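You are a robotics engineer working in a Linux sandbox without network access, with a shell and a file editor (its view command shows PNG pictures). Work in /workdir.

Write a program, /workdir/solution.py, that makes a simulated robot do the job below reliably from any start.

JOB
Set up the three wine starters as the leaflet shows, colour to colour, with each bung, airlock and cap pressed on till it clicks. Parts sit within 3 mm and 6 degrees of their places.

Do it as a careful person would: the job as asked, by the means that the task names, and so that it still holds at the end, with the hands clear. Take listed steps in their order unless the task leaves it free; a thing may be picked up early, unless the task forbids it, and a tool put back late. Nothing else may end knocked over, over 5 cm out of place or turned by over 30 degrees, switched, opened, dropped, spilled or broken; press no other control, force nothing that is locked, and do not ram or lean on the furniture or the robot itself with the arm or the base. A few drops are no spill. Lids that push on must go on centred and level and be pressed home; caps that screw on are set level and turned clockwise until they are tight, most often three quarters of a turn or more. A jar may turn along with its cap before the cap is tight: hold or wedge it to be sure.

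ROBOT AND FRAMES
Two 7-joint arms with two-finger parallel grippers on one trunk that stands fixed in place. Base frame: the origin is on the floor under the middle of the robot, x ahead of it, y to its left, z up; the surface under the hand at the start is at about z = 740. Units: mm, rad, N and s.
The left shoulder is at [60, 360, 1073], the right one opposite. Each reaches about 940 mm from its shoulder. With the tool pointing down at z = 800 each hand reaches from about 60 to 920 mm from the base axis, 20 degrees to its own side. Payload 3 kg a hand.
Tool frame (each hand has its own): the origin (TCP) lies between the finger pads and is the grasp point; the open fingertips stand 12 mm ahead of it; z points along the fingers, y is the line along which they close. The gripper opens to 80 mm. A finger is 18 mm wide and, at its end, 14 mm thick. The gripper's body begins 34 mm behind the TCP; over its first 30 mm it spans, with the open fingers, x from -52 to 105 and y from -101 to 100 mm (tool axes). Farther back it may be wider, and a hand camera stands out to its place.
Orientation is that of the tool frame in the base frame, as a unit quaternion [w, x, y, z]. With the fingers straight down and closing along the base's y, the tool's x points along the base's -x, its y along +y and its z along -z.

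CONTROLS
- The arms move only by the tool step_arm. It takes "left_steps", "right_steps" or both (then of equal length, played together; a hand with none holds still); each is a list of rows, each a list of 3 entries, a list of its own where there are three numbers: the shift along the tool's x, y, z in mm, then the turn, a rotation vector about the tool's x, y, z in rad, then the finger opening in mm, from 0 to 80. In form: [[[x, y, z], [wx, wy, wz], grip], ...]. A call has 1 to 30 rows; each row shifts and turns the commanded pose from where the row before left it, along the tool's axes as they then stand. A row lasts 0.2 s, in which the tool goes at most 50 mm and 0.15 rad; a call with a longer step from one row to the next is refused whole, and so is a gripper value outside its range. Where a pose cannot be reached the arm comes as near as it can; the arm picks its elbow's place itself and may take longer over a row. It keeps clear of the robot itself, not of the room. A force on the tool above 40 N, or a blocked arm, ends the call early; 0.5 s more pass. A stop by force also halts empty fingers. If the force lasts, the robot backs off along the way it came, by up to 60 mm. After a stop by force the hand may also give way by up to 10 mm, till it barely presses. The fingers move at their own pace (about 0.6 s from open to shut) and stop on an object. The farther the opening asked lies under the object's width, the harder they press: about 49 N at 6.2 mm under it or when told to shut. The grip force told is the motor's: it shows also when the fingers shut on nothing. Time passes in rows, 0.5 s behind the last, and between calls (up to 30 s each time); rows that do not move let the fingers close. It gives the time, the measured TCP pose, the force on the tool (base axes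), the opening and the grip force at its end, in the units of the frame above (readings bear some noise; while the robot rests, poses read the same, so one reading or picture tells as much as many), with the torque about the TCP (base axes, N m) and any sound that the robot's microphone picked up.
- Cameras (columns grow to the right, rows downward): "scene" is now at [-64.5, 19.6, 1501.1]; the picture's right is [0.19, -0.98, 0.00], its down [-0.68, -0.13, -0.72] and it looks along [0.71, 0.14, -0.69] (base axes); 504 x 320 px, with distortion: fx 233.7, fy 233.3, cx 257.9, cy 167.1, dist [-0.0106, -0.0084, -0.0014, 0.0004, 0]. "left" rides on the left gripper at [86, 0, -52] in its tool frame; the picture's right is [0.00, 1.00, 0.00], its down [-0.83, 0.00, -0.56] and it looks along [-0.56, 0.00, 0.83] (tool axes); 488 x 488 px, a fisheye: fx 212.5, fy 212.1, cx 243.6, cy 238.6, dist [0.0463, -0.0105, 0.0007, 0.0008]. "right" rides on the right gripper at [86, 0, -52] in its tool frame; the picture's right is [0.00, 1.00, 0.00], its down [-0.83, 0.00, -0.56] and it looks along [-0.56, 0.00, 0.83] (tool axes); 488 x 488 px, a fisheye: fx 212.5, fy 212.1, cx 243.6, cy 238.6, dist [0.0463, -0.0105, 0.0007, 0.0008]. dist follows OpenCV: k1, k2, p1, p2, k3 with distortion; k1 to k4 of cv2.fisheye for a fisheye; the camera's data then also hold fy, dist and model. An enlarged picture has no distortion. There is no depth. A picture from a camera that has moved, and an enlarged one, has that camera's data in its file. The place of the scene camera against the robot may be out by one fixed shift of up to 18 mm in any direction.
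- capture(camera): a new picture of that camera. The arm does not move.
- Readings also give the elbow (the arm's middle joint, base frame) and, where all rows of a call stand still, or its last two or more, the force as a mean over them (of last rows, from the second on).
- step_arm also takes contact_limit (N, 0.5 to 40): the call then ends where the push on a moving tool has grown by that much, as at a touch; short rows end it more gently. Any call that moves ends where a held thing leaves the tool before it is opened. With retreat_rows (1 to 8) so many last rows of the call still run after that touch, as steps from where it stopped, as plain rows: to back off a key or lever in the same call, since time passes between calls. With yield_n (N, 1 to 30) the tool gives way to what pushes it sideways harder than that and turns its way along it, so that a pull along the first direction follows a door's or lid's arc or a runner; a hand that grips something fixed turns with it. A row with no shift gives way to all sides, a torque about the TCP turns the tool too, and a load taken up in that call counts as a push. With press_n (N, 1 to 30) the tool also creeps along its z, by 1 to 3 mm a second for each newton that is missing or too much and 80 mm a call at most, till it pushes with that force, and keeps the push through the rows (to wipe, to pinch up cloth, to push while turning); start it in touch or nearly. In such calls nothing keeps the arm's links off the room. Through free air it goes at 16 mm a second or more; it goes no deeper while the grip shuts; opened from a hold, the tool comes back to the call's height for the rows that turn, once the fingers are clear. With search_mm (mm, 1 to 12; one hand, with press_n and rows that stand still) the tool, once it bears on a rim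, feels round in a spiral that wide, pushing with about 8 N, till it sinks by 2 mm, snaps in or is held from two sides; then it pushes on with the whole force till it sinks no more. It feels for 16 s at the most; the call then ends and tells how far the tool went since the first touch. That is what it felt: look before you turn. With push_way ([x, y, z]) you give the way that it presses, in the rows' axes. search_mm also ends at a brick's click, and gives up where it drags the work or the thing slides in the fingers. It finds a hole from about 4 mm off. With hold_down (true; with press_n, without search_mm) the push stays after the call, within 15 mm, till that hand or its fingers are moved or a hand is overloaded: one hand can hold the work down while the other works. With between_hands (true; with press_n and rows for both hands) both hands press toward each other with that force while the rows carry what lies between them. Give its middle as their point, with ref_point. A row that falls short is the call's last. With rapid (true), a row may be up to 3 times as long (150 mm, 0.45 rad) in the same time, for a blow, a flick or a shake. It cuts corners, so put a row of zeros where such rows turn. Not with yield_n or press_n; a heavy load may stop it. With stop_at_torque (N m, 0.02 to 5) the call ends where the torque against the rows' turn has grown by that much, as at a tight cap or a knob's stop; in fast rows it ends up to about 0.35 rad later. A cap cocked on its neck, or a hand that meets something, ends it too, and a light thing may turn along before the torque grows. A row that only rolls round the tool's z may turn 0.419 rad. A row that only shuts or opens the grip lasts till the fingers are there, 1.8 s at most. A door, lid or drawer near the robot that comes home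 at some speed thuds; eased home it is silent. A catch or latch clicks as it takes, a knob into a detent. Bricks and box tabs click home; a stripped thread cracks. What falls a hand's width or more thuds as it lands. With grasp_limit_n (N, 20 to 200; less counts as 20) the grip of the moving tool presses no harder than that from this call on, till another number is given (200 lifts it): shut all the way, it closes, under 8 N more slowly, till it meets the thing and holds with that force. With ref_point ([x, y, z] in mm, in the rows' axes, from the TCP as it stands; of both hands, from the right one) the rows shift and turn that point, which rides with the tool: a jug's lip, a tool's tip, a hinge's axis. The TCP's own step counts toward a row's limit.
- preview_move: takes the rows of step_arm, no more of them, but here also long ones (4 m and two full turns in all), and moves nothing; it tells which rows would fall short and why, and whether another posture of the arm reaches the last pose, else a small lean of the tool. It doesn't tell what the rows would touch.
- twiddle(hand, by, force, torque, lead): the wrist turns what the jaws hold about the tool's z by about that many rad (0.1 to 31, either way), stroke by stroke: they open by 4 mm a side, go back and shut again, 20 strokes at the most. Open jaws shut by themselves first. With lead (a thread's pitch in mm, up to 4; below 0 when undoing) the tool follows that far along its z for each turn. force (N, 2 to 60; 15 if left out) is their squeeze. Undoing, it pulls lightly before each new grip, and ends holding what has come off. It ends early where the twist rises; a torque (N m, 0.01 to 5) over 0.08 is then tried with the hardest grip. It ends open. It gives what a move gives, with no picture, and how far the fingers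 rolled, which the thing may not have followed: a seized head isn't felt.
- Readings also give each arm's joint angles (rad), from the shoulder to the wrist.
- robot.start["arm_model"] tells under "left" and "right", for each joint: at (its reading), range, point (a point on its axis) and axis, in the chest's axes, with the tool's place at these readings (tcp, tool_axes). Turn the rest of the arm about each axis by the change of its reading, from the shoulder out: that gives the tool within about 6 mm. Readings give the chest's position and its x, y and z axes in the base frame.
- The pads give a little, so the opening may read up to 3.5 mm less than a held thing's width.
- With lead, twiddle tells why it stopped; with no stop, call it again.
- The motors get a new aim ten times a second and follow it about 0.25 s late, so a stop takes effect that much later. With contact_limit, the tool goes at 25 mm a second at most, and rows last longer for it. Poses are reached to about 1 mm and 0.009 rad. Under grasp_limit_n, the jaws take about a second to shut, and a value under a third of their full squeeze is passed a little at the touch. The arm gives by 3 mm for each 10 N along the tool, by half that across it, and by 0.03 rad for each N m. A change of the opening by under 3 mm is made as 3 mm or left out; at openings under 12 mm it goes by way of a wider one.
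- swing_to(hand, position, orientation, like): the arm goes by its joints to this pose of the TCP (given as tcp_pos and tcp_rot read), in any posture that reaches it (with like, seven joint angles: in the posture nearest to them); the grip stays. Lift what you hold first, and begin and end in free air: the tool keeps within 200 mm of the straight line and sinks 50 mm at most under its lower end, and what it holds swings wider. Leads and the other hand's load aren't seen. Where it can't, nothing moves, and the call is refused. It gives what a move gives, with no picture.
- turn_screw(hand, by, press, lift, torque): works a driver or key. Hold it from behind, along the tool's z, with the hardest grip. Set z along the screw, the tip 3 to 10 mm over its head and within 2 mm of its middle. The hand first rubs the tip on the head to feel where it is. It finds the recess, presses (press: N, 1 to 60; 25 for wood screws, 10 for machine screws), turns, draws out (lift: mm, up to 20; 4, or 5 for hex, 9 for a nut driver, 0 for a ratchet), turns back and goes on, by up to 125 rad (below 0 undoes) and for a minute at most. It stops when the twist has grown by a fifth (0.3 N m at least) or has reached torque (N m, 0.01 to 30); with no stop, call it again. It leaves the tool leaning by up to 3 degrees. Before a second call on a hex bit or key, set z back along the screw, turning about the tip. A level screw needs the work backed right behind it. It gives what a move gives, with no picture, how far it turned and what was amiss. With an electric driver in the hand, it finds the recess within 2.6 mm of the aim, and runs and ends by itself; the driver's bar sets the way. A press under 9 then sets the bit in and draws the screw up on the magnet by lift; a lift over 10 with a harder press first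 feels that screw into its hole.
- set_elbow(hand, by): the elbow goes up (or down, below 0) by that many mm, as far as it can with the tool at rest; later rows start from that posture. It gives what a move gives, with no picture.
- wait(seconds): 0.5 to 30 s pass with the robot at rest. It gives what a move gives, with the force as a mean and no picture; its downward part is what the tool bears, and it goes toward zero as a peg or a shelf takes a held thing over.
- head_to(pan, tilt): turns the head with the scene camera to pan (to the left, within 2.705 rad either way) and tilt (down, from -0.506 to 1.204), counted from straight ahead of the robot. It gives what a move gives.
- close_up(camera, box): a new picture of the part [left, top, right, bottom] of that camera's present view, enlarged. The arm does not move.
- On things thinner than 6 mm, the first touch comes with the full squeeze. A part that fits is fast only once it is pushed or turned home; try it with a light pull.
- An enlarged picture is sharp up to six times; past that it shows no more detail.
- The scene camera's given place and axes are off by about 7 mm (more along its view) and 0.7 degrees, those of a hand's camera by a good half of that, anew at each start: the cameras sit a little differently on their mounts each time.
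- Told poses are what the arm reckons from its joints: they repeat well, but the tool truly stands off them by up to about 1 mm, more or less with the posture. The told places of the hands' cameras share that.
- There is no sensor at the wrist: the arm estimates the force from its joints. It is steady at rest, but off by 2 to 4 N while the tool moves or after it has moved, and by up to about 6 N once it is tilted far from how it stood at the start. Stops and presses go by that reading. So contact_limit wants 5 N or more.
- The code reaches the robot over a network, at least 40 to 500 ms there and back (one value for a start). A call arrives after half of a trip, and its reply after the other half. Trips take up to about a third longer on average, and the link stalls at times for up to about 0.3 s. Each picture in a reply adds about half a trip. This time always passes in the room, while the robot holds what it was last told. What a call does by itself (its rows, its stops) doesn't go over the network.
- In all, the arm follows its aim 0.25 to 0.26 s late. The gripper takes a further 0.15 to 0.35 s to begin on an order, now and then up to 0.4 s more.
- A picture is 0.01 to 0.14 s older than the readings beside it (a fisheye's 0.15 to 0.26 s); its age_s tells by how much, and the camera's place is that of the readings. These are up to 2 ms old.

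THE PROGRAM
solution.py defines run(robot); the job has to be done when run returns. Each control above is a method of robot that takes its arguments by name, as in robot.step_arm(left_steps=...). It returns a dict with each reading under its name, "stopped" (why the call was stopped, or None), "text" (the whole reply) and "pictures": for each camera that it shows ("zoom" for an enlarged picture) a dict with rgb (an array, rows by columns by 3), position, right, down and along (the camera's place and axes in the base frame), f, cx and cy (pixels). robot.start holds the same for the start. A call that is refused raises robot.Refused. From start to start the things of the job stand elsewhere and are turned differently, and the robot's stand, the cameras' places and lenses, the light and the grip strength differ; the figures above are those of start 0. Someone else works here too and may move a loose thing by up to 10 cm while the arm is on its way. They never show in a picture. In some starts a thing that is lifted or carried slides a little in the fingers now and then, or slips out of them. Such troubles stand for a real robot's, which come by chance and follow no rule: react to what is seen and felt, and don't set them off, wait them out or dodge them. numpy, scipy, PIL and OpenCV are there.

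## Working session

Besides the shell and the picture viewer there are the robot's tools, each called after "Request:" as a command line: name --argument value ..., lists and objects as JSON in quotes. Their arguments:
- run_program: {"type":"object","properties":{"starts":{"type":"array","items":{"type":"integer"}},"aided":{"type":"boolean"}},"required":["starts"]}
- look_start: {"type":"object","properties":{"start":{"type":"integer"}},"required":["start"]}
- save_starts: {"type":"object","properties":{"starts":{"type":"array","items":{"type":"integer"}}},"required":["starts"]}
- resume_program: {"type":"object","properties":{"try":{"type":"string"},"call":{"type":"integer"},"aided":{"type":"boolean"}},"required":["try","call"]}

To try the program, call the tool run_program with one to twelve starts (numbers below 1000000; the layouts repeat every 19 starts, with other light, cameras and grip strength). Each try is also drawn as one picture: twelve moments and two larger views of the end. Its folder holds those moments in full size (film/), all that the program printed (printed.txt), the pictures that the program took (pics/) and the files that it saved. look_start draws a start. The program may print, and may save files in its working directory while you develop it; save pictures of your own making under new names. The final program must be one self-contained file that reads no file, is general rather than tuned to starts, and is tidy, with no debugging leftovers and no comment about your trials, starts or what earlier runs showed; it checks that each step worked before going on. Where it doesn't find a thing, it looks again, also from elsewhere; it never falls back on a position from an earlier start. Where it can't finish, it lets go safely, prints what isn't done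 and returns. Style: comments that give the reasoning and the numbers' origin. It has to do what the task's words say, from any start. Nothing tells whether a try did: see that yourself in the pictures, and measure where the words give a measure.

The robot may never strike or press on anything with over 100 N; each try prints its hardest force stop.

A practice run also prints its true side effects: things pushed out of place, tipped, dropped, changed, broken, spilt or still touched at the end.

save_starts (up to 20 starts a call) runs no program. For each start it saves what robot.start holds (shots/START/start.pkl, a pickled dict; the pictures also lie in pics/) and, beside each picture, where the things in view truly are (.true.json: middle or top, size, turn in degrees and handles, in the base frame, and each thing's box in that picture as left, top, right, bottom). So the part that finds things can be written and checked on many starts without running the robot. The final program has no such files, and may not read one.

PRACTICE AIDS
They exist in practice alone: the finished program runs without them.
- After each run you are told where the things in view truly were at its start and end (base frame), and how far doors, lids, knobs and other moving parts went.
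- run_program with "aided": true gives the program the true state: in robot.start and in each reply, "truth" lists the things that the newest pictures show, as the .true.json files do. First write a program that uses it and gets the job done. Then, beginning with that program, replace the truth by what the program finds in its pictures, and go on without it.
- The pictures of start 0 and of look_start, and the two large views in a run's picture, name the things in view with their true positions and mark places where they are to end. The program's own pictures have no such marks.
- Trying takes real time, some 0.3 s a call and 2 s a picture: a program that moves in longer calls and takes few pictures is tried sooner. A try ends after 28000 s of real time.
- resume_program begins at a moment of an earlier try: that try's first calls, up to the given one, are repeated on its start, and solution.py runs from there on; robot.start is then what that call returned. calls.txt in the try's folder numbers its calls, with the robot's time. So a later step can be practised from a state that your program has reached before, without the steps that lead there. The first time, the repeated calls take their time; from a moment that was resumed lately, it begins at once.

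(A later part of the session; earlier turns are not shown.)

```bash
cd /workdir && cat src/b_vision.py | head -520
```

```text
# ----------------------------------------------------------------------------- pictures

TABLE_RGB = np.array([180.0, 168.0, 140.0])      # the table's wood in neutral light


def camera_pose(picture):
    axes = np.array([picture["right"], picture["down"], picture["along"]]).T
    return np.array(picture["position"], float), Rotation.from_matrix(axes).as_matrix()


class View:
    """A hand camera's picture with its geometry."""

    def __init__(self, picture, gain, mount, hand_pose, opening):
        self.told = camera_pose(picture)
        self.f = np.array([picture["f"], picture.get("fy", picture["f"])])
        self.centre = np.array([picture["cx"], picture["cy"]])
        self.lens = [*picture["dist"][::-1], 1] if picture.get("model") == "fisheye" else None
        self.rgb = cv2.GaussianBlur(picture["rgb"].astype(np.float32), (0, 0), 0.7) * np.float32(gain)
        self.shape = np.array(self.rgb.shape[1::-1])
        self.hand = [box.placed(*hand_pose) for box in (PALM, *finger_boxes(opening))]
        self.masks = {}
        self.remount(mount)

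    def remount(self, mount):
        """mount: the shift and turn from the camera's told place to its true one, in its own axes."""
        self.eye, self.R = self.told[0] + self.told[1] @ mount[:3], self.told[1] @ rot(mount[3:])

    def project(self, points):
        q = (points - self.eye) @ self.R
        if self.lens is None:
            return q[..., :2] / np.maximum(q[..., 2:], 1e-3) * self.f + self.centre
        r = np.maximum(np.hypot(q[..., 0], q[..., 1]), 1e-9)
        angle = np.arctan2(r, q[..., 2])
        return q[..., :2] * (angle * np.polyval(self.lens, angle ** 2) / r)[..., None] * self.f + self.centre

    def rays(self, pixels):
        xy = (pixels - self.centre) / self.f
        if self.lens is None:
            return unit(np.concatenate([xy, np.ones_like(xy[..., :1])], -1)) @ self.R.T
        angle = r = np.maximum(norm(xy), 1e-9)[..., None]
        for _ in range(5):
            angle = r / np.polyval(self.lens, angle ** 2)
        return np.concatenate([xy / r * np.sin(angle), np.cos(angle)], -1) @ self.R.T

    def on_plane(self, pixels, z):
        rays = self.rays(pixels)
        return self.eye + rays * ((z - self.eye[2]) / np.minimum(rays[..., 2], -1e-3))[..., None]

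    def shows(self, pixels):
        """Which pixels lie in the picture, and for a fisheye within its circle."""
        inside = ((pixels > 3) & (pixels < self.shape - 4)).all(-1)
        return inside if self.lens is None else inside & (norm(pixels - self.shape / 2) < self.shape[0] / 2 - 5)

    def pixel_size(self, point):
        """How many mm one pixel covers at that point."""
        offset = point - self.eye
        side = unit(np.cross(offset, self.R[:, 1]))
        return 1 / max(norm(self.project(point + side) - self.project(point)), 1e-3)

    def sample(self, pixels, image=None):
        """The picture, or an image of its size, at an array of rows by columns of pixel places."""
        pixels = pixels.astype(np.float32)
        return cv2.remap(self.rgb if image is None else image, pixels[..., 0], pixels[..., 1],
                         cv2.INTER_LINEAR, borderMode=cv2.BORDER_REPLICATE)

    def mask(self, colour):
        if colour not in self.masks:
            self.masks[colour] = chroma(self.rgb, colour)[1]
        return self.masks[colour]

    def cast(self, pixels, things, own=None):
        """For each pixel: the distance to the first of things or of the hand, its number, and the strip met.

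        The glass of the thing called own is left out.
        """
        rays = self.rays(pixels)
        distance, which, strip = np.full(len(rays), np.inf), np.full(len(rays), -1), np.full(len(rays), -1)
        for number, thing in enumerate([*things, *self.hand]):
            offset = thing.middle - self.eye
            near = np.flatnonzero(offset @ offset - (rays @ offset) ** 2 < thing.size ** 2)
            if len(near):
                d, s = thing.hit(self.eye, rays[near], glass=thing is not own)
                closer = d < distance[near]
                distance[near[closer]], which[near[closer]] = d[closer], number
                strip[near[closer]] = -1 if s is None else s[closer]
        return distance, which, strip

    def may_be_coloured(self, pixels, things, colour, own=None):
        """Where one of things shows that colour, or may."""
        _, which, strip = self.cast(pixels, things, own)
        out = np.zeros(len(pixels), bool)
        for number, thing in enumerate(things):
            if thing.colour == colour:
                out |= (which == number) & np.isin(thing.kind.looks[strip * (which == number)], (COLOURED, UNSURE))
        return out


def chroma(rgb, colour):
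    """How much of a colour there is: in grey levels, for placing edges, and as a share from 0 to 1.

    The painted parts reach 0.7 to 0.9 of their brightest channel. The table reaches about 0.1 in
    red and 0.25 in yellow, more in its shadows, so yellow needs the higher threshold.
    """
    r, g, b = rgb[..., 0], rgb[..., 1], rgb[..., 2]
    if colour == "red":
        level, low = r - np.maximum(g, b), 0.22
    elif colour == "blue":
        level, low = np.minimum(b - r, 1.6 * (b - g)), 0.17
    else:
        level, low = np.minimum(r, 1.25 * g) - b - 2 * np.maximum(0.65 * r - g, 0), 0.42
    return level, np.clip((level / (rgb.max(-1) + 8) - low) / 0.25, 0, 1)


def table_grid(spacing):
    x, y = np.meshgrid(np.arange(WORK_AREA[0], WORK_AREA[1], spacing),
                       np.arange(-WORK_AREA[2], WORK_AREA[2], spacing), indexing="ij")
    return np.stack([x, y, np.full(x.shape, TABLE)], -1)


def white_balance(view):
    """Channel gains that give the table, which fills most of the view below the camera, its usual tint."""
    grid = table_grid(10)
    pixels = view.project(grid)
    below = view.shows(pixels) & (norm(grid[..., :2] - view.eye[:2] - [80, 0]) < 250)
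    gain = TABLE_RGB / np.median(view.sample(pixels)[below], 0)
    return gain / gain.mean()


# ----------------------------------------------------------------------------- measuring by edges

def outline(body, view, others):
    """Points of the body at which the picture must show an edge, with the edge's normal in the picture.

    For a painted part these are the borders of its colour, with the normal pointing out of it.
    """
    kind, spacing = body.kind, max(1.5, 2 * view.pixel_size(body.middle))
    points, tangents = [], []
    for r, z in kind.rims:
        a = np.linspace(0, 2 * np.pi, max(8, int(2 * np.pi * r / spacing)), endpoint=False)
        points.append(np.c_[r * np.cos(a), r * np.sin(a), np.full(len(a), z)])
        tangents.append(np.c_[-np.sin(a), np.cos(a), np.zeros(len(a))])
    eye = body.to_own(view.eye)
    for r0, z0, r1, z1 in kind.strips[np.abs(kind.strips[:, 3] - kind.strips[:, 1]) > 2]:
        cosine = (r0 + (r1 - r0) / (z1 - z0) * (eye[2] - z0)) / max(np.hypot(*eye[:2]), 1e-6)
        count = max(1, int(abs(z1 - z0) / spacing))
        for side in (-1, 1) if abs(cosine) < 1 else ():      # the two lines along which the sight grazes the strip
            a = np.arctan2(eye[1], eye[0]) + side * np.arccos(cosine)
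            start, end = (np.array([r * np.cos(a), r * np.sin(a), z]) for r, z in ((r0, z0), (r1, z1)))
            points.append(start + (np.arange(count)[:, None] + 0.5) / count * (end - start))
            tangents.append(np.tile(unit(end - start), (count, 1)))
    points, tangents = body.to_world(np.vstack(points)), body.to_world(np.vstack(tangents)) - body.p
    pixels = view.project(points)
    along = unit(view.project(points + 0.05 * tangents) - pixels)
    normals = np.c_[-along[:, 1], along[:, 0]]
    keep = view.shows(pixels)
    points, pixels, normals = points[keep], pixels[keep], normals[keep]

    things = [body, *others]
    (d0, w0, s0), (d1, w1, s1) = (view.cast(pixels + side * 0.03 * normals, things, body) for side in (-1, 1))
    s0, s1 = np.where(w0 == 0, s0, -1), np.where(w1 == 0, s1, -1)
    if body.colour is None:
        keep = (s0 != s1) & (np.minimum(d0, d1) > norm(points - view.eye) - 3)
    else:
        in0, in1 = ((s >= 0) & (kind.looks[s] == COLOURED) for s in (s0, s1))
        normals[in1] *= -1
        keep = in0 != in1
        keep[keep] = ~view.may_be_coloured(pixels[keep] + 0.5 * normals[keep], things, body.colour, body)
    return points[keep], normals[keep]


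def find_edges(view, points, normals, colour, reach):
    """Looks for each edge along its normal, reach pixels either way. Gives its pixel and whether it was there."""
    pixels, rows = view.project(points), np.arange(len(points))
    half = int(2 * reach) + 6
    steps = np.arange(-half, half + 1) / 2
    line = pixels[:, None] + steps[None, :, None] * normals[:, None]
    sideways = (normals @ [[0, 1], [-1, 0]])[:, None]
    rgb = np.mean([view.sample(line + k * sideways) for k in (-1, 0, 1)], 0)
    steps = steps[6:-6]
    if colour is None:
        # Steel mirrors its surroundings, so any step will do, and the nearest clear one is taken.
        slope = norm(gaussian_filter1d(np.log(rgb + 20), 1.5, axis=1, order=1))[:, 6:-6]
        peak = (slope >= np.roll(slope, 1, 1)) & (slope >= np.roll(slope, -1, 1))
        score, least = peak * np.tanh(slope / 0.02) * np.exp(-(steps / reach) ** 2), 0.15
    else:
        level, share = chroma(rgb, colour)
        slope = -gaussian_filter1d(level, 1.5, axis=1, order=1)[:, 6:-6]
        drop = share[:, :-12] - share[:, 12:]
        score, least = slope * drop * (drop > 0.35), 0.5
    best = np.clip(score.argmax(1), 1, len(steps) - 2)
    a, b, c = (slope[rows, best + k] for k in (-1, 0, 1))
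    offset = steps[best] + np.clip(0.25 * (a - c) / np.minimum(a - 2 * b + c, -1e-9), -0.5, 0.5)
    return pixels + offset[:, None] * normals, score[rows, best] > least


def refine(apply, sigma, bodies, views, scene, reaches):
    """Fits the numbers x, from which apply(x) places the bodies or mounts the cameras, to the edges seen.

    sigma is how far each number is expected to stray from 0; reaches are the mm searched in each round.
    Gives the share of the expected edge points that were found in place, and the number expected.
    """
    sigma = np.asarray(sigma, float)
    x = np.zeros(len(sigma))
    for reach in reaches:
        apply(x)
        marks, expected = [], 0
        for view in views:
            for body in bodies:
                points, normals = outline(body, view, [t for t in (*bodies, *scene) if t is not body])
                if len(points):
                    mm = view.pixel_size(body.middle)
                    seen, ok = find_edges(view, points, normals, body.colour, max(reach / mm, 2))
                    marks.append((view, body, body.to_own(points[ok]), normals[ok], seen[ok], mm))
                    expected += len(points)
        if sum(len(mark[2]) for mark in marks) < 12:
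            apply(np.zeros(len(sigma)))
            return 0.0, expected

        def misses(numbers):
            apply(numbers)
            return np.concatenate([((v.project(b.to_world(local)) - seen) * normals).sum(1) * mm
                                   for v, b, local, normals, seen, mm in marks])

        # A miss counts less and less beyond a pixel, or beyond a quarter of the reach while that is wide.
        scale = np.concatenate([np.full(len(mark[2]), max(mark[5], reach / 4, 0.3)) for mark in marks])
        miss = misses(x)
        slopes = np.array([(misses(x + 0.01 * step) - miss) * 100 for step in np.diag(sigma)]).T
        change = np.zeros(len(x))
        for _ in range(6):
            weight = 1 / (1 + ((miss + slopes @ change) / scale) ** 2) / np.maximum(2 * scale, 0.8) ** 2
            change = -np.linalg.solve(slopes.T * weight @ slopes + np.eye(len(x)),
                                      slopes.T * weight @ miss + x / sigma)
        x = x + change * sigma
    return float((np.abs(misses(x)) < 2 * scale).sum() / expected), expected


def fit(bodies, views, scene, shift, turn=(0, 0, 0), axes=np.eye(3), pivot=None, reaches=(7, 4, 2, 1.2)):
    """Moves the bodies together onto their edges.

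    shift and turn tell how far they may have moved along and about axes, at the pivot; 0 holds them there.
    """
    before = [body.copy() for body in bodies]
    pivot = bodies[0].middle if pivot is None else pivot
    sigma = np.r_[shift, turn]

    def apply(x):
        move = np.zeros(6)
        move[sigma > 0] = x
        R = rot(axes @ move[3:])
        for body, old in zip(bodies, before):
            body.p, body.R = pivot + R @ (old.p - pivot) + axes @ move[:3], R @ old.R

    return refine(apply, sigma[sigma > 0], bodies, views, scene, reaches)


def fit_resting(body, views, scene, reaches=(7, 4, 2, 1.2)):
    """Fits a part that rests on something: it may have slid and, if it lies, turned and rocked a little."""
    lying = np.sin(body.lean) > 0.1
    result = fit([body], views, scene, (5, 5, 0), (0, 0.03 * lying, 0.1 * lying), frame(body.yaw),
                 body.point(body.kind.bulk), reaches)
    body.R = frame(body.yaw, body.lean)
    return result


def fit_held(body, views, scene, pivot, across):
    """Fits a part in the fingers, which may have slid down and swung about their closing line, across.

    One camera tells distance only by size, and 0.2 mm on an outline would make 1 mm of it. So the
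    fit may move the part along the sight, but that share of the move is taken back.
    """
    axes, local = np.array([unit(pivot - views[0].eye), across, UP]).T, body.to_own(pivot)
    fit([body], views, scene, (3, 2, 4), (0.01, 0.05, 0), axes, pivot, reaches=(10, 6, 3, 1.5, 1.2))
    body.p = body.p - axes[:, 0] * np.linalg.solve(axes, body.to_world(local) - pivot)[0]


def fit_block(block, views, scene, shift=8.0, calibrate=False):
    """Fits the warming block to its rings; with calibrate, also the mount of the camera that took the views."""
    p, yaw, mount = block.p, block.yaw, np.zeros(6)
    sigma = [shift, shift, shift / 150]
    if calibrate:
        # The mount is told to about 4 mm and 0.4 degrees, the arm's place in each view to under 1 mm.
        sigma += [3.0] * 3 + [0.006] * 3 + [0.05] * (3 * len(views))

    def apply(x):
        block.place(p + [x[0], x[1], 0], yaw + x[2])
        if calibrate:
            mount[:] = x[3:9]
            for view, slack in zip(views, x[9:].reshape(-1, 3)):
                view.remount(mount + np.r_[slack, 0, 0, 0])

    rings = list(block.rings.values())
    scene = [thing for thing in scene if thing not in rings and thing is not block.plate]
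    share, count = refine(apply, sigma, rings, views, scene, (shift, shift, 4, 2, 1.2))
    return share, count, mount


# ----------------------------------------------------------------------------- finding painted things

def stencil(body, view, scene):
    """How the body should show: a grid of pixels round it, 1 where coloured, and where that can be judged."""
    skin = view.project(body.skin())
    margin = 5 / view.pixel_size(body.middle) + 1
    low, high = skin.min(0) - margin, skin.max(0) + margin
    step = max(1.0, (high - low).max() / 36)
    grid = np.stack(np.meshgrid(np.arange(low[0], high[0], step), np.arange(low[1], high[1], step)), -1)
    pixels = grid.reshape(-1, 2)
    distance, strip = body.hit(view.eye, view.rays(pixels), glass=False)
    looks = np.where(np.isfinite(distance), body.kind.looks[strip], PLAIN)
    hidden = view.cast(pixels, scene)[0] < np.minimum(distance, norm(body.middle - view.eye))
    judged = view.shows(pixels) & (looks != UNSURE) & ~hidden & ~view.may_be_coloured(pixels, scene, body.colour)
    return grid, step, (looks == COLOURED).reshape(grid.shape[:2]), judged.reshape(grid.shape[:2])


def overlap(body, view, scene, slide=0.0):
    """Common over joint area of the colour expected and the colour seen, or None if too little can be judged.

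    With slide, the body is first moved by up to that many mm, at its height, to where it matches best.
    """
    pixel = view.project(body.middle)
    if not view.shows(pixel):
        return None
    grid, step, coloured, judged = stencil(body, view, scene)
    inner = np.float32(coloured & judged)
    if inner.sum() < max(8, 0.45 * coloured.sum()):
        return None
    pad = int(np.ceil(slide / view.pixel_size(body.middle) / step))
    rows, columns = (np.arange(-pad, n + pad) * step for n in grid.shape[:2])
    seen = view.sample(grid[0, 0] + np.stack(np.meshgrid(columns, rows), -1), view.mask(body.colour))
    common = cv2.matchTemplate(seen, inner, cv2.TM_CCORR)
    score = common / (inner.sum() + cv2.matchTemplate(seen, np.float32(judged), cv2.TM_CCORR) - common)
    row, column = np.unravel_index(score.argmax(), score.shape)
    if pad:
        moved = pixel + step * (np.array([column, row]) - pad)
        body.p = body.p + view.on_plane(moved, body.middle[2]) - body.middle
    return float(score[row, column])


def agreement(body, views, scene):
    """The mean overlap in the better half of the views; the others may have unknown things in the way."""
    scores = sorted((s for s in (overlap(body, view, scene) for view in views) if s is not None), reverse=True)
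    return float(np.sum(scores[:(len(scores) + 1) // 2 + 1]) / max((len(scores) + 1) // 2 + 1, 1)
                 if len(scores) > 2 else 0.85 * np.mean(scores or [0]))


def blobs(view, colour):
    """Middles of the patches of a colour, as pixels."""
    _, _, stats, middles = cv2.connectedComponentsWithStats(np.uint8(view.mask(colour) > 0.5))
    return middles[1:][(stats[1:, cv2.CC_STAT_AREA] >= 8) & view.shows(middles[1:])]


def candidates(template, views, scene):
    """Places where the template, moved at its height, fits a patch of its colour, as (agreement, body), best first."""
    found = []
    for view in views:
        for pixel in blobs(view, template.colour):
            body = template.copy()
            body.p = body.p + view.on_plane(pixel, body.middle[2]) - body.middle
            if not in_work_area(body.p) or any(norm(body.p - other.p) < 10 for _, other in found):
                continue
            overlap(body, view, scene, slide=body.size)
            if (overlap(body, view, scene, slide=8) or 0) > 0.2:
                if all(norm(body.p - other.p) > 5 for _, other in found):
                    found.append((agreement(body, views, scene), body))
    return sorted(found, key=lambda pair: -pair[0])


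def find_block(views):
    """The warming block, from three rings in a row, or None."""
    rings = [candidates(Body(RING, c, (0, 0, TABLE + RING.found_at)), views, [])[:4] for c in COLOURS]
    best = (0.0, None)
    for first, second in ((0, 2), (0, 1), (1, 2)):      # any two rings tell where the third must be
        for _, a in rings[first]:
            for _, b in rings[second]:
                step = (b.p - a.p) / (second - first)
                if abs(norm(step) - WarmingBlock.PITCH) < 12:
                    block = WarmingBlock(a.p + (1 - first) * step, np.arctan2(step[1], step[0]))
                    score = np.mean([agreement(ring, views, []) for ring in block.rings.values()])
                    best = max(best, (score, block), key=lambda pair: pair[0])
    return best[1] if best[0] > 0.25 else None


def find_airlocks(bungs, views, scene):
    """The airlocks. Their collars hardly show from afar, but each stands beside a bung, all on one side of the row."""
    along = unit(max((a.p - b.p for a in bungs for b in bungs), key=norm))
    rows = []
    for side in (-1, 1):
        holes = [at_height(bung.p + side * ROWS_APART * np.cross(UP, along), TABLE + AIRLOCK.found_at) for bung in bungs]
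        scores = {(c, n): agreement(Body(AIRLOCK, c, holes[n]), views, scene) for c in COLOURS for n in range(3)}
        for order in permutations(range(3)):
            rows.append((sum(scores[pair] for pair in zip(COLOURS, order)),
                         [Body(AIRLOCK, c, holes[n]) for c, n in zip(COLOURS, order)]))
    score, airlocks = max(rows, key=lambda row: row[0])
    return airlocks if score > 0.3 else None


# ----------------------------------------------------------------------------- finding paper and steel

CELL = 3.0      # mm, of the maps of the table


def blur(image, sigma):
    return cv2.GaussianBlur(np.float32(image), (0, 0), sigma)


def table_map(views, scene, height, feature):
    """The mean over the views of feature(rgb, clear) at a height over the table; near views count more.

    clear is 1 where nothing known is in the way.
    """
    grid, total, weight = table_grid(CELL) + height * UP, 0, 0.1
    for view in views:
        free = np.ones(view.rgb.shape[:2], np.uint8)
        for piece in (piece for thing in scene for piece in thing.pieces()):
            if ((piece - view.eye) @ view.R[:, 2] > 0).all():
                hull = cv2.convexHull(np.int32(view.project(piece) + 0.5))
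                cv2.fillConvexPoly(free, hull, 0)
                cv2.polylines(free, [hull], True, 0, 5)
        pixels = view.project(grid)
        hand = np.uint8(view.cast(pixels.reshape(-1, 2), [])[1] >= 0).reshape(grid.shape[:2])
        clear = np.float32(view.shows(pixels) * view.sample(pixels, free) * (1 - cv2.dilate(hand, np.ones((7, 7)))))
        near = clear * (300 / norm(grid - view.eye)) ** 3
        total, weight = total + near * feature(view.sample(pixels), clear), weight + near
    return np.float32(total / weight)


def tints(rgb):
    return np.log((rgb + 5) / (TABLE_RGB + 5))


def greyness(rgb):
    """0 for the table's wood, about 0.15 for white paper and less for steel, which mirrors the wood."""
    return tints(rgb) @ [-0.5, -0.5, 1]


def steeliness(rgb, clear):
    """High for a small patch that is greyer than the wood round it and has edges in all directions,
    which the table's joints and the shadows of larger things have not."""
    def mean(image, sigma):
        return blur(image * clear, sigma) / (blur(clear, sigma) + 1e-3)

    dx, dy = np.gradient(mean(tints(rgb).mean(-1), 0.8))
    xx, xy, yy = mean(dx * dx, 3), mean(dx * dy, 3), mean(dy * dy, 3)
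    corner = np.sqrt(np.maximum((xx + yy) / 2 - np.hypot((xx - yy) / 2, xy), 0))
    grey = greyness(rgb)
    return np.minimum(corner, 0.05) + 0.6 * np.clip(mean(grey, 3) - mean(grey, 12), -0.05, 0.05)


def find_leaflet(views, scene, beyond):
    """The leaflet, from its lower edge: a line as long as it is wide, with wood in front and only paper behind."""
    def weighed(image, kernel):
        return cv2.filter2D(image, -1, np.float32(kernel), borderType=cv2.BORDER_REPLICATE)

    grey = table_map(views, scene, 0, lambda rgb, _: np.clip(greyness(rgb), 0, 0.2))
    grid, best, half = table_grid(CELL), (0.0, None), LEAFLET_WIDTH / 2
    taken = np.float32(Relief(scene).height(grid, 1) > TABLE)
    back, aside = np.meshgrid(np.arange(-55, 56) * CELL, np.arange(-105, 106) * CELL, indexing="ij")
    for yaw in np.radians(np.arange(-30, 31, 1.0)):
        u, v = back * np.cos(yaw) + aside * np.sin(yaw), np.abs(aside * np.cos(yaw) - back * np.sin(yaw))
        # The step is taken over 12 mm, where it has to end with the leaflet, and over 80 mm, which shadows are not.
        kernel = np.sign(u) * ((np.abs(u) < 12) / 12 * np.where(v < half, 1, -1 * (v < half + 90))
                               + (np.abs(u) < 80) / 80 * (v < half))
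        empty = (weighed(taken, (u > 20) & (v < half - 20)) < 0.5) & (grid[..., 0] > beyond)
        step = weighed(grey, kernel) * empty * CELL ** 2 / LEAFLET_WIDTH
        if step.max() > best[0]:
            best = step.max(), leaflet(grid.reshape(-1, 3)[step.argmax()], yaw)
    return best[1] if best[0] > 0.06 else None


def find_table(views, scene):
    """Which cells of the map lie at least 45 mm inside the table's edges."""
    def not_wood(rgb, clear):
        tint = tints(rgb)
        return (np.ptp(tint, axis=-1) > 0.11) | (tint.mean(-1) < np.median(tint[clear > 0]) - 0.5)

    odd = table_map(views, scene, 0, not_wood)
    wood = cv2.morphologyEx(np.uint8(blur(odd, 2) < 0.45), cv2.MORPH_CLOSE, np.ones((25, 25)))
    _, labels, stats, _ = cv2.connectedComponentsWithStats(cv2.erode(wood, np.ones((31, 31)), borderValue=0))
    return labels == 1 + stats[1:, cv2.CC_STAT_AREA].argmax()


def likeliest_spot(part, views, scene, ground, table, tried):
    """The spot on the table, away from those tried, that looks most like the part and is not explained otherwise."""
    grid = table_grid(CELL)
    if part.colour is None:
        score = blur(table_map(views, scene, 16, steeliness), 2)
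    else:      # the blocks hide nothing that lies on them
        scene = [thing for thing in scene if thing.colour == part.colour or thing.middle[2] > TABLE + 50]
        heights = ground.height(grid, 1)[..., None] - TABLE + (40 if part.kind is BOTTLE else 15)
        score = blur(table_map(views, scene, heights, lambda rgb, _: chroma(rgb, part.colour)[1]), 6)
    for spot in tried:
        score[norm(grid[..., :2] - spot[:2]) < 22] = 0
    return grid.reshape(-1, 3)[(score * table).argmax()]


def edge_field(view, body):
    """Which way the edges of a picture run, as the cosine and sine of twice the angle, fading where they are faint.

    Glossy paint pales over its last half millimetre, where it mirrors, so finer detail is blurred away.
    """
    if body.colour is None:
        image, faint = np.log(view.rgb + 20), 0.015
    else:
        image, faint = np.maximum(chroma(view.rgb, body.colour)[0] / (view.rgb.max(-1) + 8), 0)[..., None], 0.02
    sigma = max(1.0, 0.5 / view.pixel_size(body.middle))
    dy, dx = np.gradient(sigma * blur(image, sigma).reshape(image.shape), axis=(0, 1))
    xx, xy, yy = (dx * dx).sum(-1), (dx * dy).sum(-1), (dy * dy).sum(-1)
    return np.float32(np.stack([xx - yy, 2 * xy], -1) / (xx + yy + faint ** 2)[..., None])


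def edge_match(body, views, fields, scene, shifts):
    """For each shift of the body: how well the edges seen run along its outline, from 0 (by chance) to 1."""
    total, count = np.zeros(len(shifts)), 40      # an outline that is mostly hidden should not score
    for view, field in zip(views, fields):
        points, normals = outline(body, view, scene)
        if len(points):
            points, (x, y) = points[::len(points) // 120 + 1], normals[::len(points) // 120 + 1].T
            moves = view.project(body.middle + shifts) - view.project(body.middle)
            seen = view.sample(view.project(points) + moves[:, None], field)
            total, count = total + seen[..., 0] @ (x * x - y * y) + seen[..., 1] @ (2 * x * y), count + len(points)
```

```bash
cd /workdir && sed -n 520,561p src/b_vision.py && cat src/c_plan.py
```

```text
            total, count = total + seen[..., 0] @ (x * x - y * y) + seen[..., 1] @ (2 * x * y), count + len(points)
    return total / count


def presence(body, views, scene):
    """How well the body's outline shows where it should: 0.35 to 0.7 if it is there, up to 0.15 if not."""
    return edge_match(body, views, [edge_field(view, body) for view in views], scene, np.zeros((1, 3)))[0]


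def is_gone(body, views, scene):
    """Whether the body does not show although the greater part of its outline is in plain sight."""
    seen, whole = (sum(len(outline(body, view, things)[0]) for view in views) for things in (scene, []))
    return seen > 0.6 * whole and presence(body, views, scene) < 0.18


def recognise(part, spot, views, scene, ground):
    """The part within its own size of a spot, as it waits or resting on the table or a block, or None."""
    def shifts(reach):
        steps = np.arange(-reach, reach + 1, 2.0)
        return np.array([(x, y, 0) for x in steps for y in steps])

    kind, guesses, rounds = part.kind, [], (shifts(part.size + 10), shifts(6))
    fields = [blur(edge_field(view, Body(kind, part.colour, spot)), 1.0 / view.pixel_size(spot)) for view in views]
    for level in np.unique(ground.height(spot + rounds[0], 1)):
        poses = [(lean, level + kind.rest_height(lean)) for lean in kind.leans]
        if kind.found_at and level > TABLE + kind.found_at:      # in a hole of the draining block
            poses.append((0.0, TABLE + kind.found_at))
        for lean, z in poses:
            for yaw in np.radians(np.arange(0, 360, 10)) if np.sin(lean) > 0.1 else [0.0]:
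                body = Body(kind, part.colour, at_height(spot, z), frame(yaw, lean))
                body.p[:2] -= kind.bulk * body.axis[:2]
                for moves in rounds:
                    borne = ground.height(body.point(kind.bulk) + moves, 1) == level
                    scores = edge_match(body, views, fields, scene, moves) * borne
                    body.p += moves[scores.argmax()]
                guesses.append((scores.max(), body))
    best = [body for _, body in sorted(guesses, key=lambda pair: -pair[0])[:8]]
    for body in best:
        fit_resting(body, views, scene, reaches=(3, 2, 1.2, 1.2))
    # A label's edges look the same either way round; where the colour lies tells the two apart.
    body = max(best, key=lambda b: presence(b, views, scene) + (agreement(b, views, scene) if b.colour else 0))
    return body if presence(body, views, scene) > 0.25 else None
# ----------------------------------------------------------------------------- where a hand can go

class Relief:
    """Height maps of things, in cells of 1 mm.

    Nothing overhangs in them, so a hand that is clear at a pose is also clear on its way straight down to it.
    """
    CORNER, CELLS = np.array([-100, -1100]), np.array([1400, 2200])

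    def __init__(self, things):
        self.pieces = sorted((piece for thing in things for piece in thing.pieces()), key=lambda c: c[:, 2].max())
        self.maps = {}

    def cells(self, points):
        return np.clip(points[..., :2] - self.CORNER + 0.5, 0, self.CELLS - 1).astype(np.int32)

    def height(self, points, margin):
        """The top of the highest thing within margin of each point's plumb line."""
        if margin not in self.maps:
            grid = self.maps[margin] = np.full(self.CELLS[::-1], TABLE, np.float32)
            for piece in self.pieces:
                hull, top = cv2.convexHull(self.cells(piece)), float(piece[:, 2].max())
                cv2.fillConvexPoly(grid, hull, top)
                cv2.polylines(grid, [hull], True, top, 2 * margin)
        cells = self.cells(points)
        return self.maps[margin][cells[..., 1], cells[..., 0]]


def carried(points, p, R):
    """Points given in the tool frame, for each of several poses."""
    return np.float32(points) @ np.float32(R).swapaxes(-1, -2) + np.float32(p)[:, None]


class Linkage:
    """An arm's joints, to judge which poses it reaches in its usual posture, with the elbow up."""
    FREE = [0, 1, 3, 4, 5, 6]      # the third joint swings the elbow sideways, and is left at 0
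    HIGH = 1035.0                  # TCP height at which any part passes over finished starters
    # The forearm bends towards the robot's middle. Balls of 55 mm radius hold it: so far aside, so far from the wrist.
    FOREARM = np.array([(0, 0), (40, 0), (75, 0), (65, 70), (45, 140), (10, 210), (0, 290)])

    def __init__(self, start, side):
        model = {key: np.array(value, float) for key, value in start["arm_model"][side].items()}
        origin, chest = np.array(start["chest position"], float), np.array(start["chest axes"], float)
        self.at, self.range = model["at"], model["range"]
        self.points, self.axes = origin + model["point"] @ chest, unit(model["axis"] @ chest)
        self.tool = origin + model["tcp"] @ chest, model["tool_axes"] @ chest
        self.shoulder, self.side, self.sense = self.points[0], np.sign(self.points[0, 1]), np.sign(self.axes[0, 2])
        self.shunned = []          # poses over which something went wrong

    def forward(self, q):
        """For rows of joint angles: a point on each joint's axis, the axes, and the tool's pose."""
        R, t, points, axes = np.tile(np.eye(3), (len(q), 1, 1)), np.zeros((len(q), 3)), [], []
        for j in range(7):
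            points.append(R @ self.points[j] + t)
            axes.append(R @ self.axes[j])
            R = R @ rot(np.outer(q[:, j] - self.at[j], self.axes[j]))
            t = points[-1] - R @ self.points[j]
        return np.stack(points, 1), np.stack(axes, 1), R @ self.tool[0] + t, R @ self.tool[1].T

    def bearing(self, p):
        return np.arctan2(p[..., 1] - self.shoulder[1], p[..., 0] - self.shoulder[0])

    def yaw(self, p, R):
        """The tool's turn about the vertical, counted within the range that the last joint allows there."""
        yaw = np.arctan2(-R[..., 1, 0] - R[..., 0, 1], R[..., 1, 1] - R[..., 0, 0])
        middle = self.bearing(p) - self.sense * self.range[6].mean()
        return middle + wrap(yaw - middle)

    def solve(self, p, R):
        """Joint angles for poses, by damped Newton steps; also the forearm's balls and whether the poses were met."""
        q = np.tile([0, 0.4, 0, 1.6, 0, 1.1, 0], (len(p), 1))
        q[:, 0] = self.sense * self.bearing(p)
        q[:, 6] = q[:, 0] - self.sense * self.yaw(p, R)
        for _ in range(11):
            points, axes, tcp, tool = self.forward(q)
            miss = np.c_[(p - tcp) / 300, rotvec(R @ tool.swapaxes(1, 2))]      # 300 mm count like 1 rad
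            slopes = np.concatenate([np.cross(axes, (tcp[:, None] - points) / 300), axes], -1)[:, self.FREE]
            step = np.linalg.solve(slopes @ slopes.swapaxes(1, 2) + 0.003 * np.eye(6), slopes @ miss[..., None])[..., 0]
            q[:, self.FREE] += step * np.minimum(1, 0.5 / (norm(step) + 1e-9))[:, None]
        return q, points[:, 4:5] + self.side * (self.FOREARM * [-1, 1]) @ axes[:, [5, 4]], norm(miss) < 0.01

    def strain(self, p, R, relief):
        """A cost for the posture at each pose, endless where it is out of reach or the forearm meets something.

        The arm is stretched where the fourth joint nears 0.47, and its wrist may flip where the sixth nears 0.
        """
        q, forearm, met = self.solve(p, R)
        room = np.minimum(q - self.range[:, 0], self.range[:, 1] - q).min(1)
        clear = (forearm[..., 2] - 65 > relief.height(forearm, 70)).all(1)
        # The forearm keeps in front of the trunk and, farther over, of the other arm, which is parked.
        ahead, over = forearm[:, :5, 0], -self.side * forearm[:, :5, 1]
        clear &= ((over < -200) | (ahead > 150 + 1.2 * np.maximum(over - 100, 0))).all(1)
        clear &= np.maximum(-self.side * p[:, 1], over[:, 0]) < 320
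        cost = (np.maximum(0.9 - q[:, 3], 0) * 6 + np.maximum(0.5 - q[:, 5], 0) * 6
                + np.maximum(np.abs(q[:, 4]) - 1.0, 0) * 3 + np.maximum(0.5 - room, 0))
        fine = met & clear & (room > 0.15) & (q[:, 3] > 0.6) & (q[:, 5] > 0.1) & (np.abs(q[:, 4]) < 1.7)
        return np.where(fine, cost, np.inf)

    def cost(self, p, R, opening, relief):
        """A cost for going down to each pose from high above. It grows with tilt, nearness to things and strain."""
        cost = 1.5 * np.arccos(np.clip(-R[:, 2, 2], -1, 1)) ** 2
        for place, axes in self.shunned:
            cost[(norm(p[:, :2] - place[:2]) < 25) & (norm(rotvec(axes.T @ R)) < 0.6)] += 1.5
        fingers, hand = carried(finger_points(opening), p, R), carried(HAND_POINTS, p, R)
        # Things are known to 1 or 2 mm; the fingers have to go close, the rest of the hand should not.
        for margin, price in ((1, np.inf), (3, 1.5), (6, 0.4)):
            cost[(fingers[..., 2] < relief.height(fingers, margin) + 1).any(1)] += price
        for margin, price in ((3, np.inf), (6, 2.5), (12, 0.8), (20, 0.3)):
            cost[(hand[..., 2] < relief.height(hand, margin) + margin).any(1)] += price
        for place in (p, np.c_[p[:, :2], np.maximum(p[:, 2], self.HIGH)]):
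            left = np.isfinite(cost)
            if left.any():
                cost[left] += self.strain(place[left], R[left], relief)
        return cost


# ----------------------------------------------------------------------------- how to hold a part

SLANTS = np.radians(np.arange(-180, 180, 5))      # from the part's axis to the fingers, about the closing line
SPINS = np.radians(np.arange(0, 360, 10))         # round the part's axis
MOST_TILT = np.radians(56)                        # beyond it the wrist comes down among the things
SPARE = 10.0                                      # how much wider than a part the fingers open


@dataclass
class Grip:
    """A way to hold a part, whatever the spin round its axis."""
    turn: np.ndarray         # the tool's axes in the part's frame
    height: float            # where along the part's axis the TCP is
    width: float
    back: float = 0.0        # how far short of that axis it stays

    def pose(self, body, spin):
        R = body.R @ frame(spin) @ self.turn
        return body.point(self.height) - self.back * R[:, 2], R

    def fits(self, kind):
        """Whether all of the hand but the pads keeps clear of the part itself."""
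        for points, margin in ((HAND_POINTS, 8), (finger_points(self.width + 2), 0)):
            x, y, z = ((points - [0, 0, self.back]) @ self.turn.T + self.height * UP).T
            for radius, low, high in kind.hull:
                if ((np.hypot(x, y) < radius + margin) & (z > low - margin) & (z < high + margin)).any():
                    return False
        return True


def grips_for(body):
    """Grips across each band, as deep as the pads' corners (12 ahead, 9 aside) can go with 2 mm to spare."""
    slants = SLANTS[SLANTS < 0.3] if GLASS in body.kind.looks else SLANTS      # else the camera looks through the glass
    depths = 12 * np.abs(np.cos(slants)) + 9 * np.abs(np.sin(slants)) + 2
    grips = [Grip(turn, high - depth if body.lean > 2.4 else low + depth, width)
             for low, high, width in body.kind.bands for turn, depth in zip(tool_axes(0, slants), depths)]
    if body.is_fallen_bottle:
        # A fallen bottle whose neck is out of reach is first moved by its belly.
        grips += [Grip(turn, height, 2 * BOTTLE.radius, 4) for turn in tool_axes(0, SLANTS) for height in (20, 45, 65)]
    if body.kind is THERMOMETER:
        # Where something stands close to it: with the pads past the dial on the stem's side, or on the dial's faces.
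        low, high, width = body.kind.bands[0]
        grips += [Grip(turn, height, width) for turn in tool_axes(0, SLANTS) for height in (low + 2, low + 7)]
        grips += [Grip(rot([side * np.pi / 2, 0, 0]), (low + high) / 2, high - low, width / 2) for side in (-1, 1)]
    return [grip for grip in grips if grip.fits(body.kind)]


def rate_grips(linkage, bodies, grips, relief):
    """For each of bodies and each of grips: the cost of holding it so with the best spin, and that spin."""
    turns, heights, widths, backs = (np.array([getattr(grip, name) for grip in grips])
                                     for name in ("turn", "height", "width", "back"))
    turns = frame(SPINS) @ turns[:, None]
    axes, ends = np.array([body.R for body in bodies]), np.array([body.p for body in bodies])
    rises = np.einsum("bi,gsij->bgsj", axes[:, 2], turns)      # how much each tool axis points up
    level = (np.abs(rises[..., 1]) < 0.05) | (np.abs(turns[..., 2, 1]) > 0.5)      # or on the dial's faces
    usable = np.argwhere(level & (rises[..., 2] < -np.cos(MOST_TILT)))
    cost = np.full(level.shape, np.inf)
    for first in range(0, len(usable), 2000):
        b, g, s = usable[first:first + 2000].T
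        R = axes[b] @ turns[g, s]
        p = ends[b] + heights[g, None] * axes[b, :, 2] - backs[g, None] * R[:, :, 2]
        cost[b, g, s] = linkage.cost(p, R, widths[g] + SPARE, relief)
    return cost.min(-1), SPINS[cost.argmin(-1)]


@dataclass
class Move:
    """One arm takes a part with one grip and sets it down at a place."""
    cost: float = np.inf
    arm: object = None
    grip: Grip = None
    take_spin: float = 0.0
    put_spin: float = 0.0
    place: Body = None

    def __lt__(self, other):
        return self.cost < other.cost


def cheapest_moves(arms, parts, places, around_parts, around_places):
    """The cheapest move to each of places, or from each of parts; one of the two lists holds a single body."""
    best = [Move() for _ in range(max(len(parts), len(places)))]
    single, relief = (parts, around_parts) if len(parts) == 1 else (places, around_places)
    for arm in arms:
        grips = grips_for(parts[0])
        costs, spins = rate_grips(arm.linkage, single, grips, relief)
        usable = np.isfinite(costs[0])
        if not usable.any():
            continue
        grips, ends = [grip for grip, ok in zip(grips, usable) if ok], [(costs[:, usable], spins[:, usable])]
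        if single is parts:
            ends.append(rate_grips(arm.linkage, places, grips, around_places))
        else:
            ends.insert(0, rate_grips(arm.linkage, parts, grips, around_parts))
        take, take_spins, put, put_spins = np.broadcast_arrays(*ends[0], *ends[1])
        total = take + put + (0 if arm.busy else 0.3)      # changing arms takes time
        total = total + [0.5 * (grip.back > 0) for grip in grips]
        for n, g in enumerate(total.argmin(1)):
            if total[n, g] < best[n].cost:
                best[n] = Move(total[n, g], arm, grips[g], take_spins[n, g], put_spins[n, g], places[n % len(places)])
    return best


def resting_places(part, relief, table):
    """Ways in which the part could lie or stand at a few roomy spots, well within the table and the arms' reach."""
    grid = table_grid(CELL)[::10, ::10][cv2.erode(np.uint8(table), np.ones((41, 41)))[::10, ::10] > 0]
    grid = grid[(np.abs(grid[:, 0] - 560) < 170) & (np.abs(grid[:, 1]) < 500)]
    room = sum(relief.height(grid, margin) == TABLE for margin in (50, 90, 130))
    score, spots = np.where(room > 0, room - norm(grid - part.p) / 600, -np.inf), []
    while len(spots) < 5 and np.isfinite(score.max()):
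        spots.append(grid[score.argmax()])
        score[norm(grid - spots[-1]) < 130] = -np.inf
    return [Body(part.kind, part.colour, spot + UP * part.kind.rest_height(lean), frame(yaw, lean))
            for spot in spots for lean in part.kind.leans if lean < 2.4
            for yaw in (SPINS[::3] if lean else [0.0])]


def cheapest_detour(arms, part, goal, now, later, around_goal, table):
    """The best move to a place at which to grip the part anew, with the things round it as they are now and later."""
    places = resting_places(part, later, table)
    if not places:
        return Move()
    detours = cheapest_moves(arms, [part], places, now, now)
    for detour, onward in zip(detours, cheapest_moves(arms, places, [goal], later, around_goal)):
        detour.cost += min(onward.cost, 20) + 1.5      # where no move leads on, a further detour may
    return min(detours)


def taking_cost(arms, part, relief):
    return min(rate_grips(arm.linkage, [part], grips_for(part), relief)[0].min() for arm in arms)


def plan_views(arms, spot, relief):
    """An arm and two poses from which its camera sees a spot from near, from two sides, past whatever stands there."""
    plans = []
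    for arm in arms:
        inward = unit(at_height(arm.linkage.shoulder - spot, 0))
        places = np.array([spot + back * inward + height * UP for back in (0, 60, 130) for height in (150, 210, 290)])
        p, R = places.repeat(len(SPINS), 0), np.tile(tool_axes(SPINS), (len(places), 1, 1))
        sight = p + R @ arm.camera[0] - spot
        line = spot + 10 * UP + np.linspace(0.05, 1, 40)[:, None, None] * sight
        cost = (arm.linkage.cost(p, R, np.full(len(p), 80.0), relief) + norm(sight) / 80 + (0 if arm.busy else 1)
                + 4 * (line[..., 2] < relief.height(line, 8)).any(0)
                + 4 * (unit(sight)[:, 2] > 0.8)      # from straight above, a bottle's label does not show
                + 20 * ((unit(-sight) * (R @ arm.camera[1][:, 2])).sum(1) < 0.85))
        apart = norm(unit(sight)[:, None] - unit(sight))
        pairs = cost[:, None] + cost + 12 * np.maximum(0.5 - apart, 0)
        best = np.unravel_index(pairs.argmin(), pairs.shape)
        plans.append((pairs[best], arm, [(p[k], R[k]) for k in best]))
    cost, arm, poses = min(plans, key=lambda plan: plan[0])
    return arm, poses if np.isfinite(cost) else []
```

```bash
cd /workdir && cat src/d_arm.py
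```

```text
# ----------------------------------------------------------------------------- moving an arm

class Arm:
    """One arm with its gripper and its camera."""
    STEP, TURN = 48.0, 0.14      # a little under what one row may do
    TOUCH = 6.0                  # N; the force reading strays by up to 4 N while the arm moves

    def __init__(self, robot, side):
        self.robot, self.side = robot, side
        self.linkage = Linkage(robot.start, side)
        self.busy, self.load, self.opening, self.clicked = False, None, 80.0, False
        self.note(robot.start)
        self.gain, self.mount = np.ones(3), np.zeros(6)
        picture = robot.start["pictures"][side]
        eye, axes = camera_pose(picture)
        self.camera = (eye - self.p) @ self.R, self.R.T @ axes      # in the tool frame
        self.gain = white_balance(self.view(picture))

    def note(self, reply):
        """Takes the readings from a reply."""
        w, x, y, z = reply[f"{self.side}_tcp_rot"]
        self.is_at(np.array(reply[f"{self.side}_tcp_pos"], float), Rotation.from_quat([x, y, z, w]).as_matrix())
        self.width, self.joints = reply[f"{self.side}_grip_width"], reply[f"{self.side}_joint angles"]
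        self.clicked |= any(word in str(reply.get("heard")) for word in ("snap", "click"))
        return reply

    def is_at(self, p, R):
        self.p, self.R = p, R
        if self.load:
            part, offset, turn = self.load
            part.p, part.R = p + R @ offset, R @ turn

    def hold(self, part):
        """From now on the part moves with the hand, as it lies to it now."""
        if part.kind is BUNG:      # its rubber is squashed between the pads, which give 1 mm
            ahead = unit(np.cross(self.R[:, 1], part.axis))
            part.R = np.array([ahead, np.cross(part.axis, ahead), part.axis]).T
            part.stretch[1] = (self.width + 1) / (2 * BUNG.radius)
        self.load = part, (part.p - self.p) @ self.R, self.R.T @ part.R

    def view(self, picture):
        """Makes a view of a new picture, which also tells where the hand has come to rest."""
        eye, axes = camera_pose(picture)
        R = axes @ self.camera[1].T
        self.is_at(eye - R @ self.camera[0], R)
        return View(picture, self.gain, self.mount, (self.p, self.R), self.width)

    def look(self):
        return self.view(self.robot.capture(camera=self.side)["pictures"][self.side])

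    def look_closely(self, wide, points):
        """An enlarged picture of the points, chosen in the wide view. It is sharp up to six times."""
        pixels = wide.project(points)
        half = np.clip(np.ptp(pixels, axis=0).max() * 0.6 + 8, wide.shape[0] / 12, wide.shape[0] / 2 - 1)
        middle = np.clip((pixels.min(0) + pixels.max(0)) / 2, half, wide.shape - half)
        box = [int(v) for v in (*(middle - half), *(middle + half))]
        return self.view(self.robot.close_up(camera=self.side, box=box)["pictures"]["zoom"])

    def way(self, start, end, step):
        """Poses from start to end, a row apart and eased at both ends, so that no corner is cut.

        The tool turns about the vertical the way that the last joint allows and tilts evenly;
        what is upright in the fingers at both ends stays so.
        """
        yaws = [self.linkage.yaw(*pose) for pose in (start, end)]
        tilts = [rotvec(tool_axes(yaw).T @ R) for yaw, (_, R) in zip(yaws, (start, end))]
        size = max(norm(end[0] - start[0]) / step, (abs(yaws[1] - yaws[0]) + norm(tilts[1] - tilts[0])) / self.TURN)
        count = 1 if size < 0.3 else int(np.ceil(size)) + 2
        shares = np.cumsum([min(k + 1, count - k, 3) for k in range(count)])
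        shares = shares / shares[-1]
        return (start[0] + np.outer(shares, end[0] - start[0]),
                tool_axes(yaws[0] + shares * (yaws[1] - yaws[0])) @ rot(tilts[0] + np.outer(shares, tilts[1] - tilts[0])))

    def rows(self, poses, step):
        rows, (p, R) = [], (self.p, self.R)
        for pose in poses:
            for next_p, next_R in zip(*self.way((p, R), pose, step)):
                rows.append([((next_p - p) @ R).tolist(), rotvec(R.T @ next_R).tolist(), self.opening])
                p, R = next_p, next_R
        return rows

    def play(self, rows, **options):
        """Plays rows till one of them is stopped or falls short; gives the reason for a stop."""
        for first in range(0, len(rows), 30):
            reply = self.note(self.robot.step_arm(**{f"{self.side}_steps": rows[first:first + 30]}, **options))
            if reply["stopped"] or "out of reach" in reply["text"]:
                break
        return reply["stopped"]

    def still(self):
        return [[0, 0, 0], [0, 0, 0], self.opening]

    def go(self, *poses):
        """Through free air. A last row at rest lets the hand settle, since pictures are a little old."""
        stopped, (p, R) = self.play(self.rows(poses, self.STEP) + [self.still()]), poses[-1]
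        if stopped or norm(self.p - p) > 10 or norm(rotvec(self.R.T @ R)) > 0.1:
            raise Trouble(f"the {self.side} hand did not get there: {stopped or 'out of reach'}")

    def rise(self, by):
        self.go((self.p + by * UP, self.R))

    def feel(self, p, R, limit=TOUCH, step=4.0):
        """Goes slowly to a pose, but stops where the push has grown by limit, and then eases off by itself."""
        self.play(self.rows([(p, R)], step), contact_limit=limit)

    def lower(self, p, R):
        """Feels its way down to a pose and tells whether it got there. One stop may be the reading's doing."""
        for _ in range(2):
            self.feel(p, R)
            if self.p[2] - p[2] < 1.5:
                return True
        return False

    def set_fingers(self, opening):
        self.opening = float(opening)
        self.play([self.still()])

    def grips(self, grip):
        """Whether the shut fingers stand as far apart as the grip is wide. The pads give 3 mm, a rubber bung 9."""
        return 0.7 * grip.width - 2.5 < self.width < grip.width + 3

    def let_go(self, opening):
        if self.load:
            self.load[0].stretch[:] = 1
        self.load = None
        self.set_fingers(opening)

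    def pose_for(self, place):
        """The pose that brings the load to a place, with the least turn."""
        part = self.load[0]
        turn = rot(unit(np.cross(part.axis, place.axis)) * np.arccos(np.clip(part.axis @ place.axis, -1, 1)))
        return place.p + turn @ (self.p - part.p), turn @ self.R

    def straighten(self, relief):
        """The arm lets its elbow drift aside, till the first joint may end at its stop. This swings it back up.

        The tool strays meanwhile and may sink by 50 mm, so it first rises that far over the leaflet, the highest thing.
        """
        high = at_height(self.p, max(self.p[2], TABLE + LEAFLET_LENGTH + 50))
        usual = self.linkage.solve(np.array([self.p, high]), np.array([self.R, self.R]))[0]
        if np.abs(usual[0] - self.joints).max() > 0.8 and self.linkage.strain(high[None], self.R[None], relief) < np.inf:
            with suppress(Trouble, self.robot.Refused):      # the drifted posture will most likely do as well
                self.go((high, self.R))
                x, y, z, w = Rotation.from_matrix(self.R).as_quat().tolist()
                self.note(self.robot.swing_to(hand=self.side, position=self.p.tolist(), orientation=[w, x, y, z],
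                                              like=usual[1].tolist()))

    def raised(self, poses, relief, highest):
        """A route, raised till the hand and its load pass 20 mm over things; and how much of it is out of reach."""
        points = [HAND_POINTS, finger_points(max(self.opening, self.width))]
        if self.load:
            points.append((self.load[0].skin() - self.p) @ self.R)
        legs = [(poses[0][0][None], poses[0][1][None])] + [self.way(a, b, 15.0) for a, b in zip(poses, poses[1:])]
        places, turns = (np.concatenate(column) for column in zip(*legs))
        points = carried(np.vstack(points), places * [1, 1, 0], turns)
        z = (np.maximum(relief.height(points, 15), highest) + 20 - points[..., 2]).max()
        places[:, 2] = np.maximum(places[:, 2], z)
        misses = np.isinf(self.linkage.strain(places, turns, relief)).sum()
        return misses, [(at_height(p, max(p[2], z)), R) for p, R in poses]

    def travel(self, p, R, things):
        """Up, across and down to a pose, above all parts and whatever else is there.

        A tilted hand swings its wrist out as it turns. Where the arm cannot follow, it turns upright and nearer.
        """
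        relief = Relief(things)
        highest = max([TABLE + BOTTLE.height] + [t.skin()[:, 2].max() for t in things if isinstance(t, Body)])
        self.straighten(relief)
        start, end, shoulder = (self.p, self.R), (p, R), at_height(self.linkage.shoulder, TABLE)
        routes = [self.raised([start, end], relief, highest)]
        if routes[0][0]:
            untilted = [tool_axes(self.linkage.yaw(*pose)) for pose in (start, end)]
            outward = unit(at_height((self.p + p) / 2 - shoulder, 0))
            for spot in (shoulder + reach * way for reach in (560, 450) for way in (outward, np.eye(3)[0])):
                routes.append(self.raised([start, *((spot, axes) for axes in untilted), end], relief, highest))
        self.go(*min(routes, key=lambda route: route[0])[1])
        if not self.load:
            self.straighten(relief)
        self.go(end)
```

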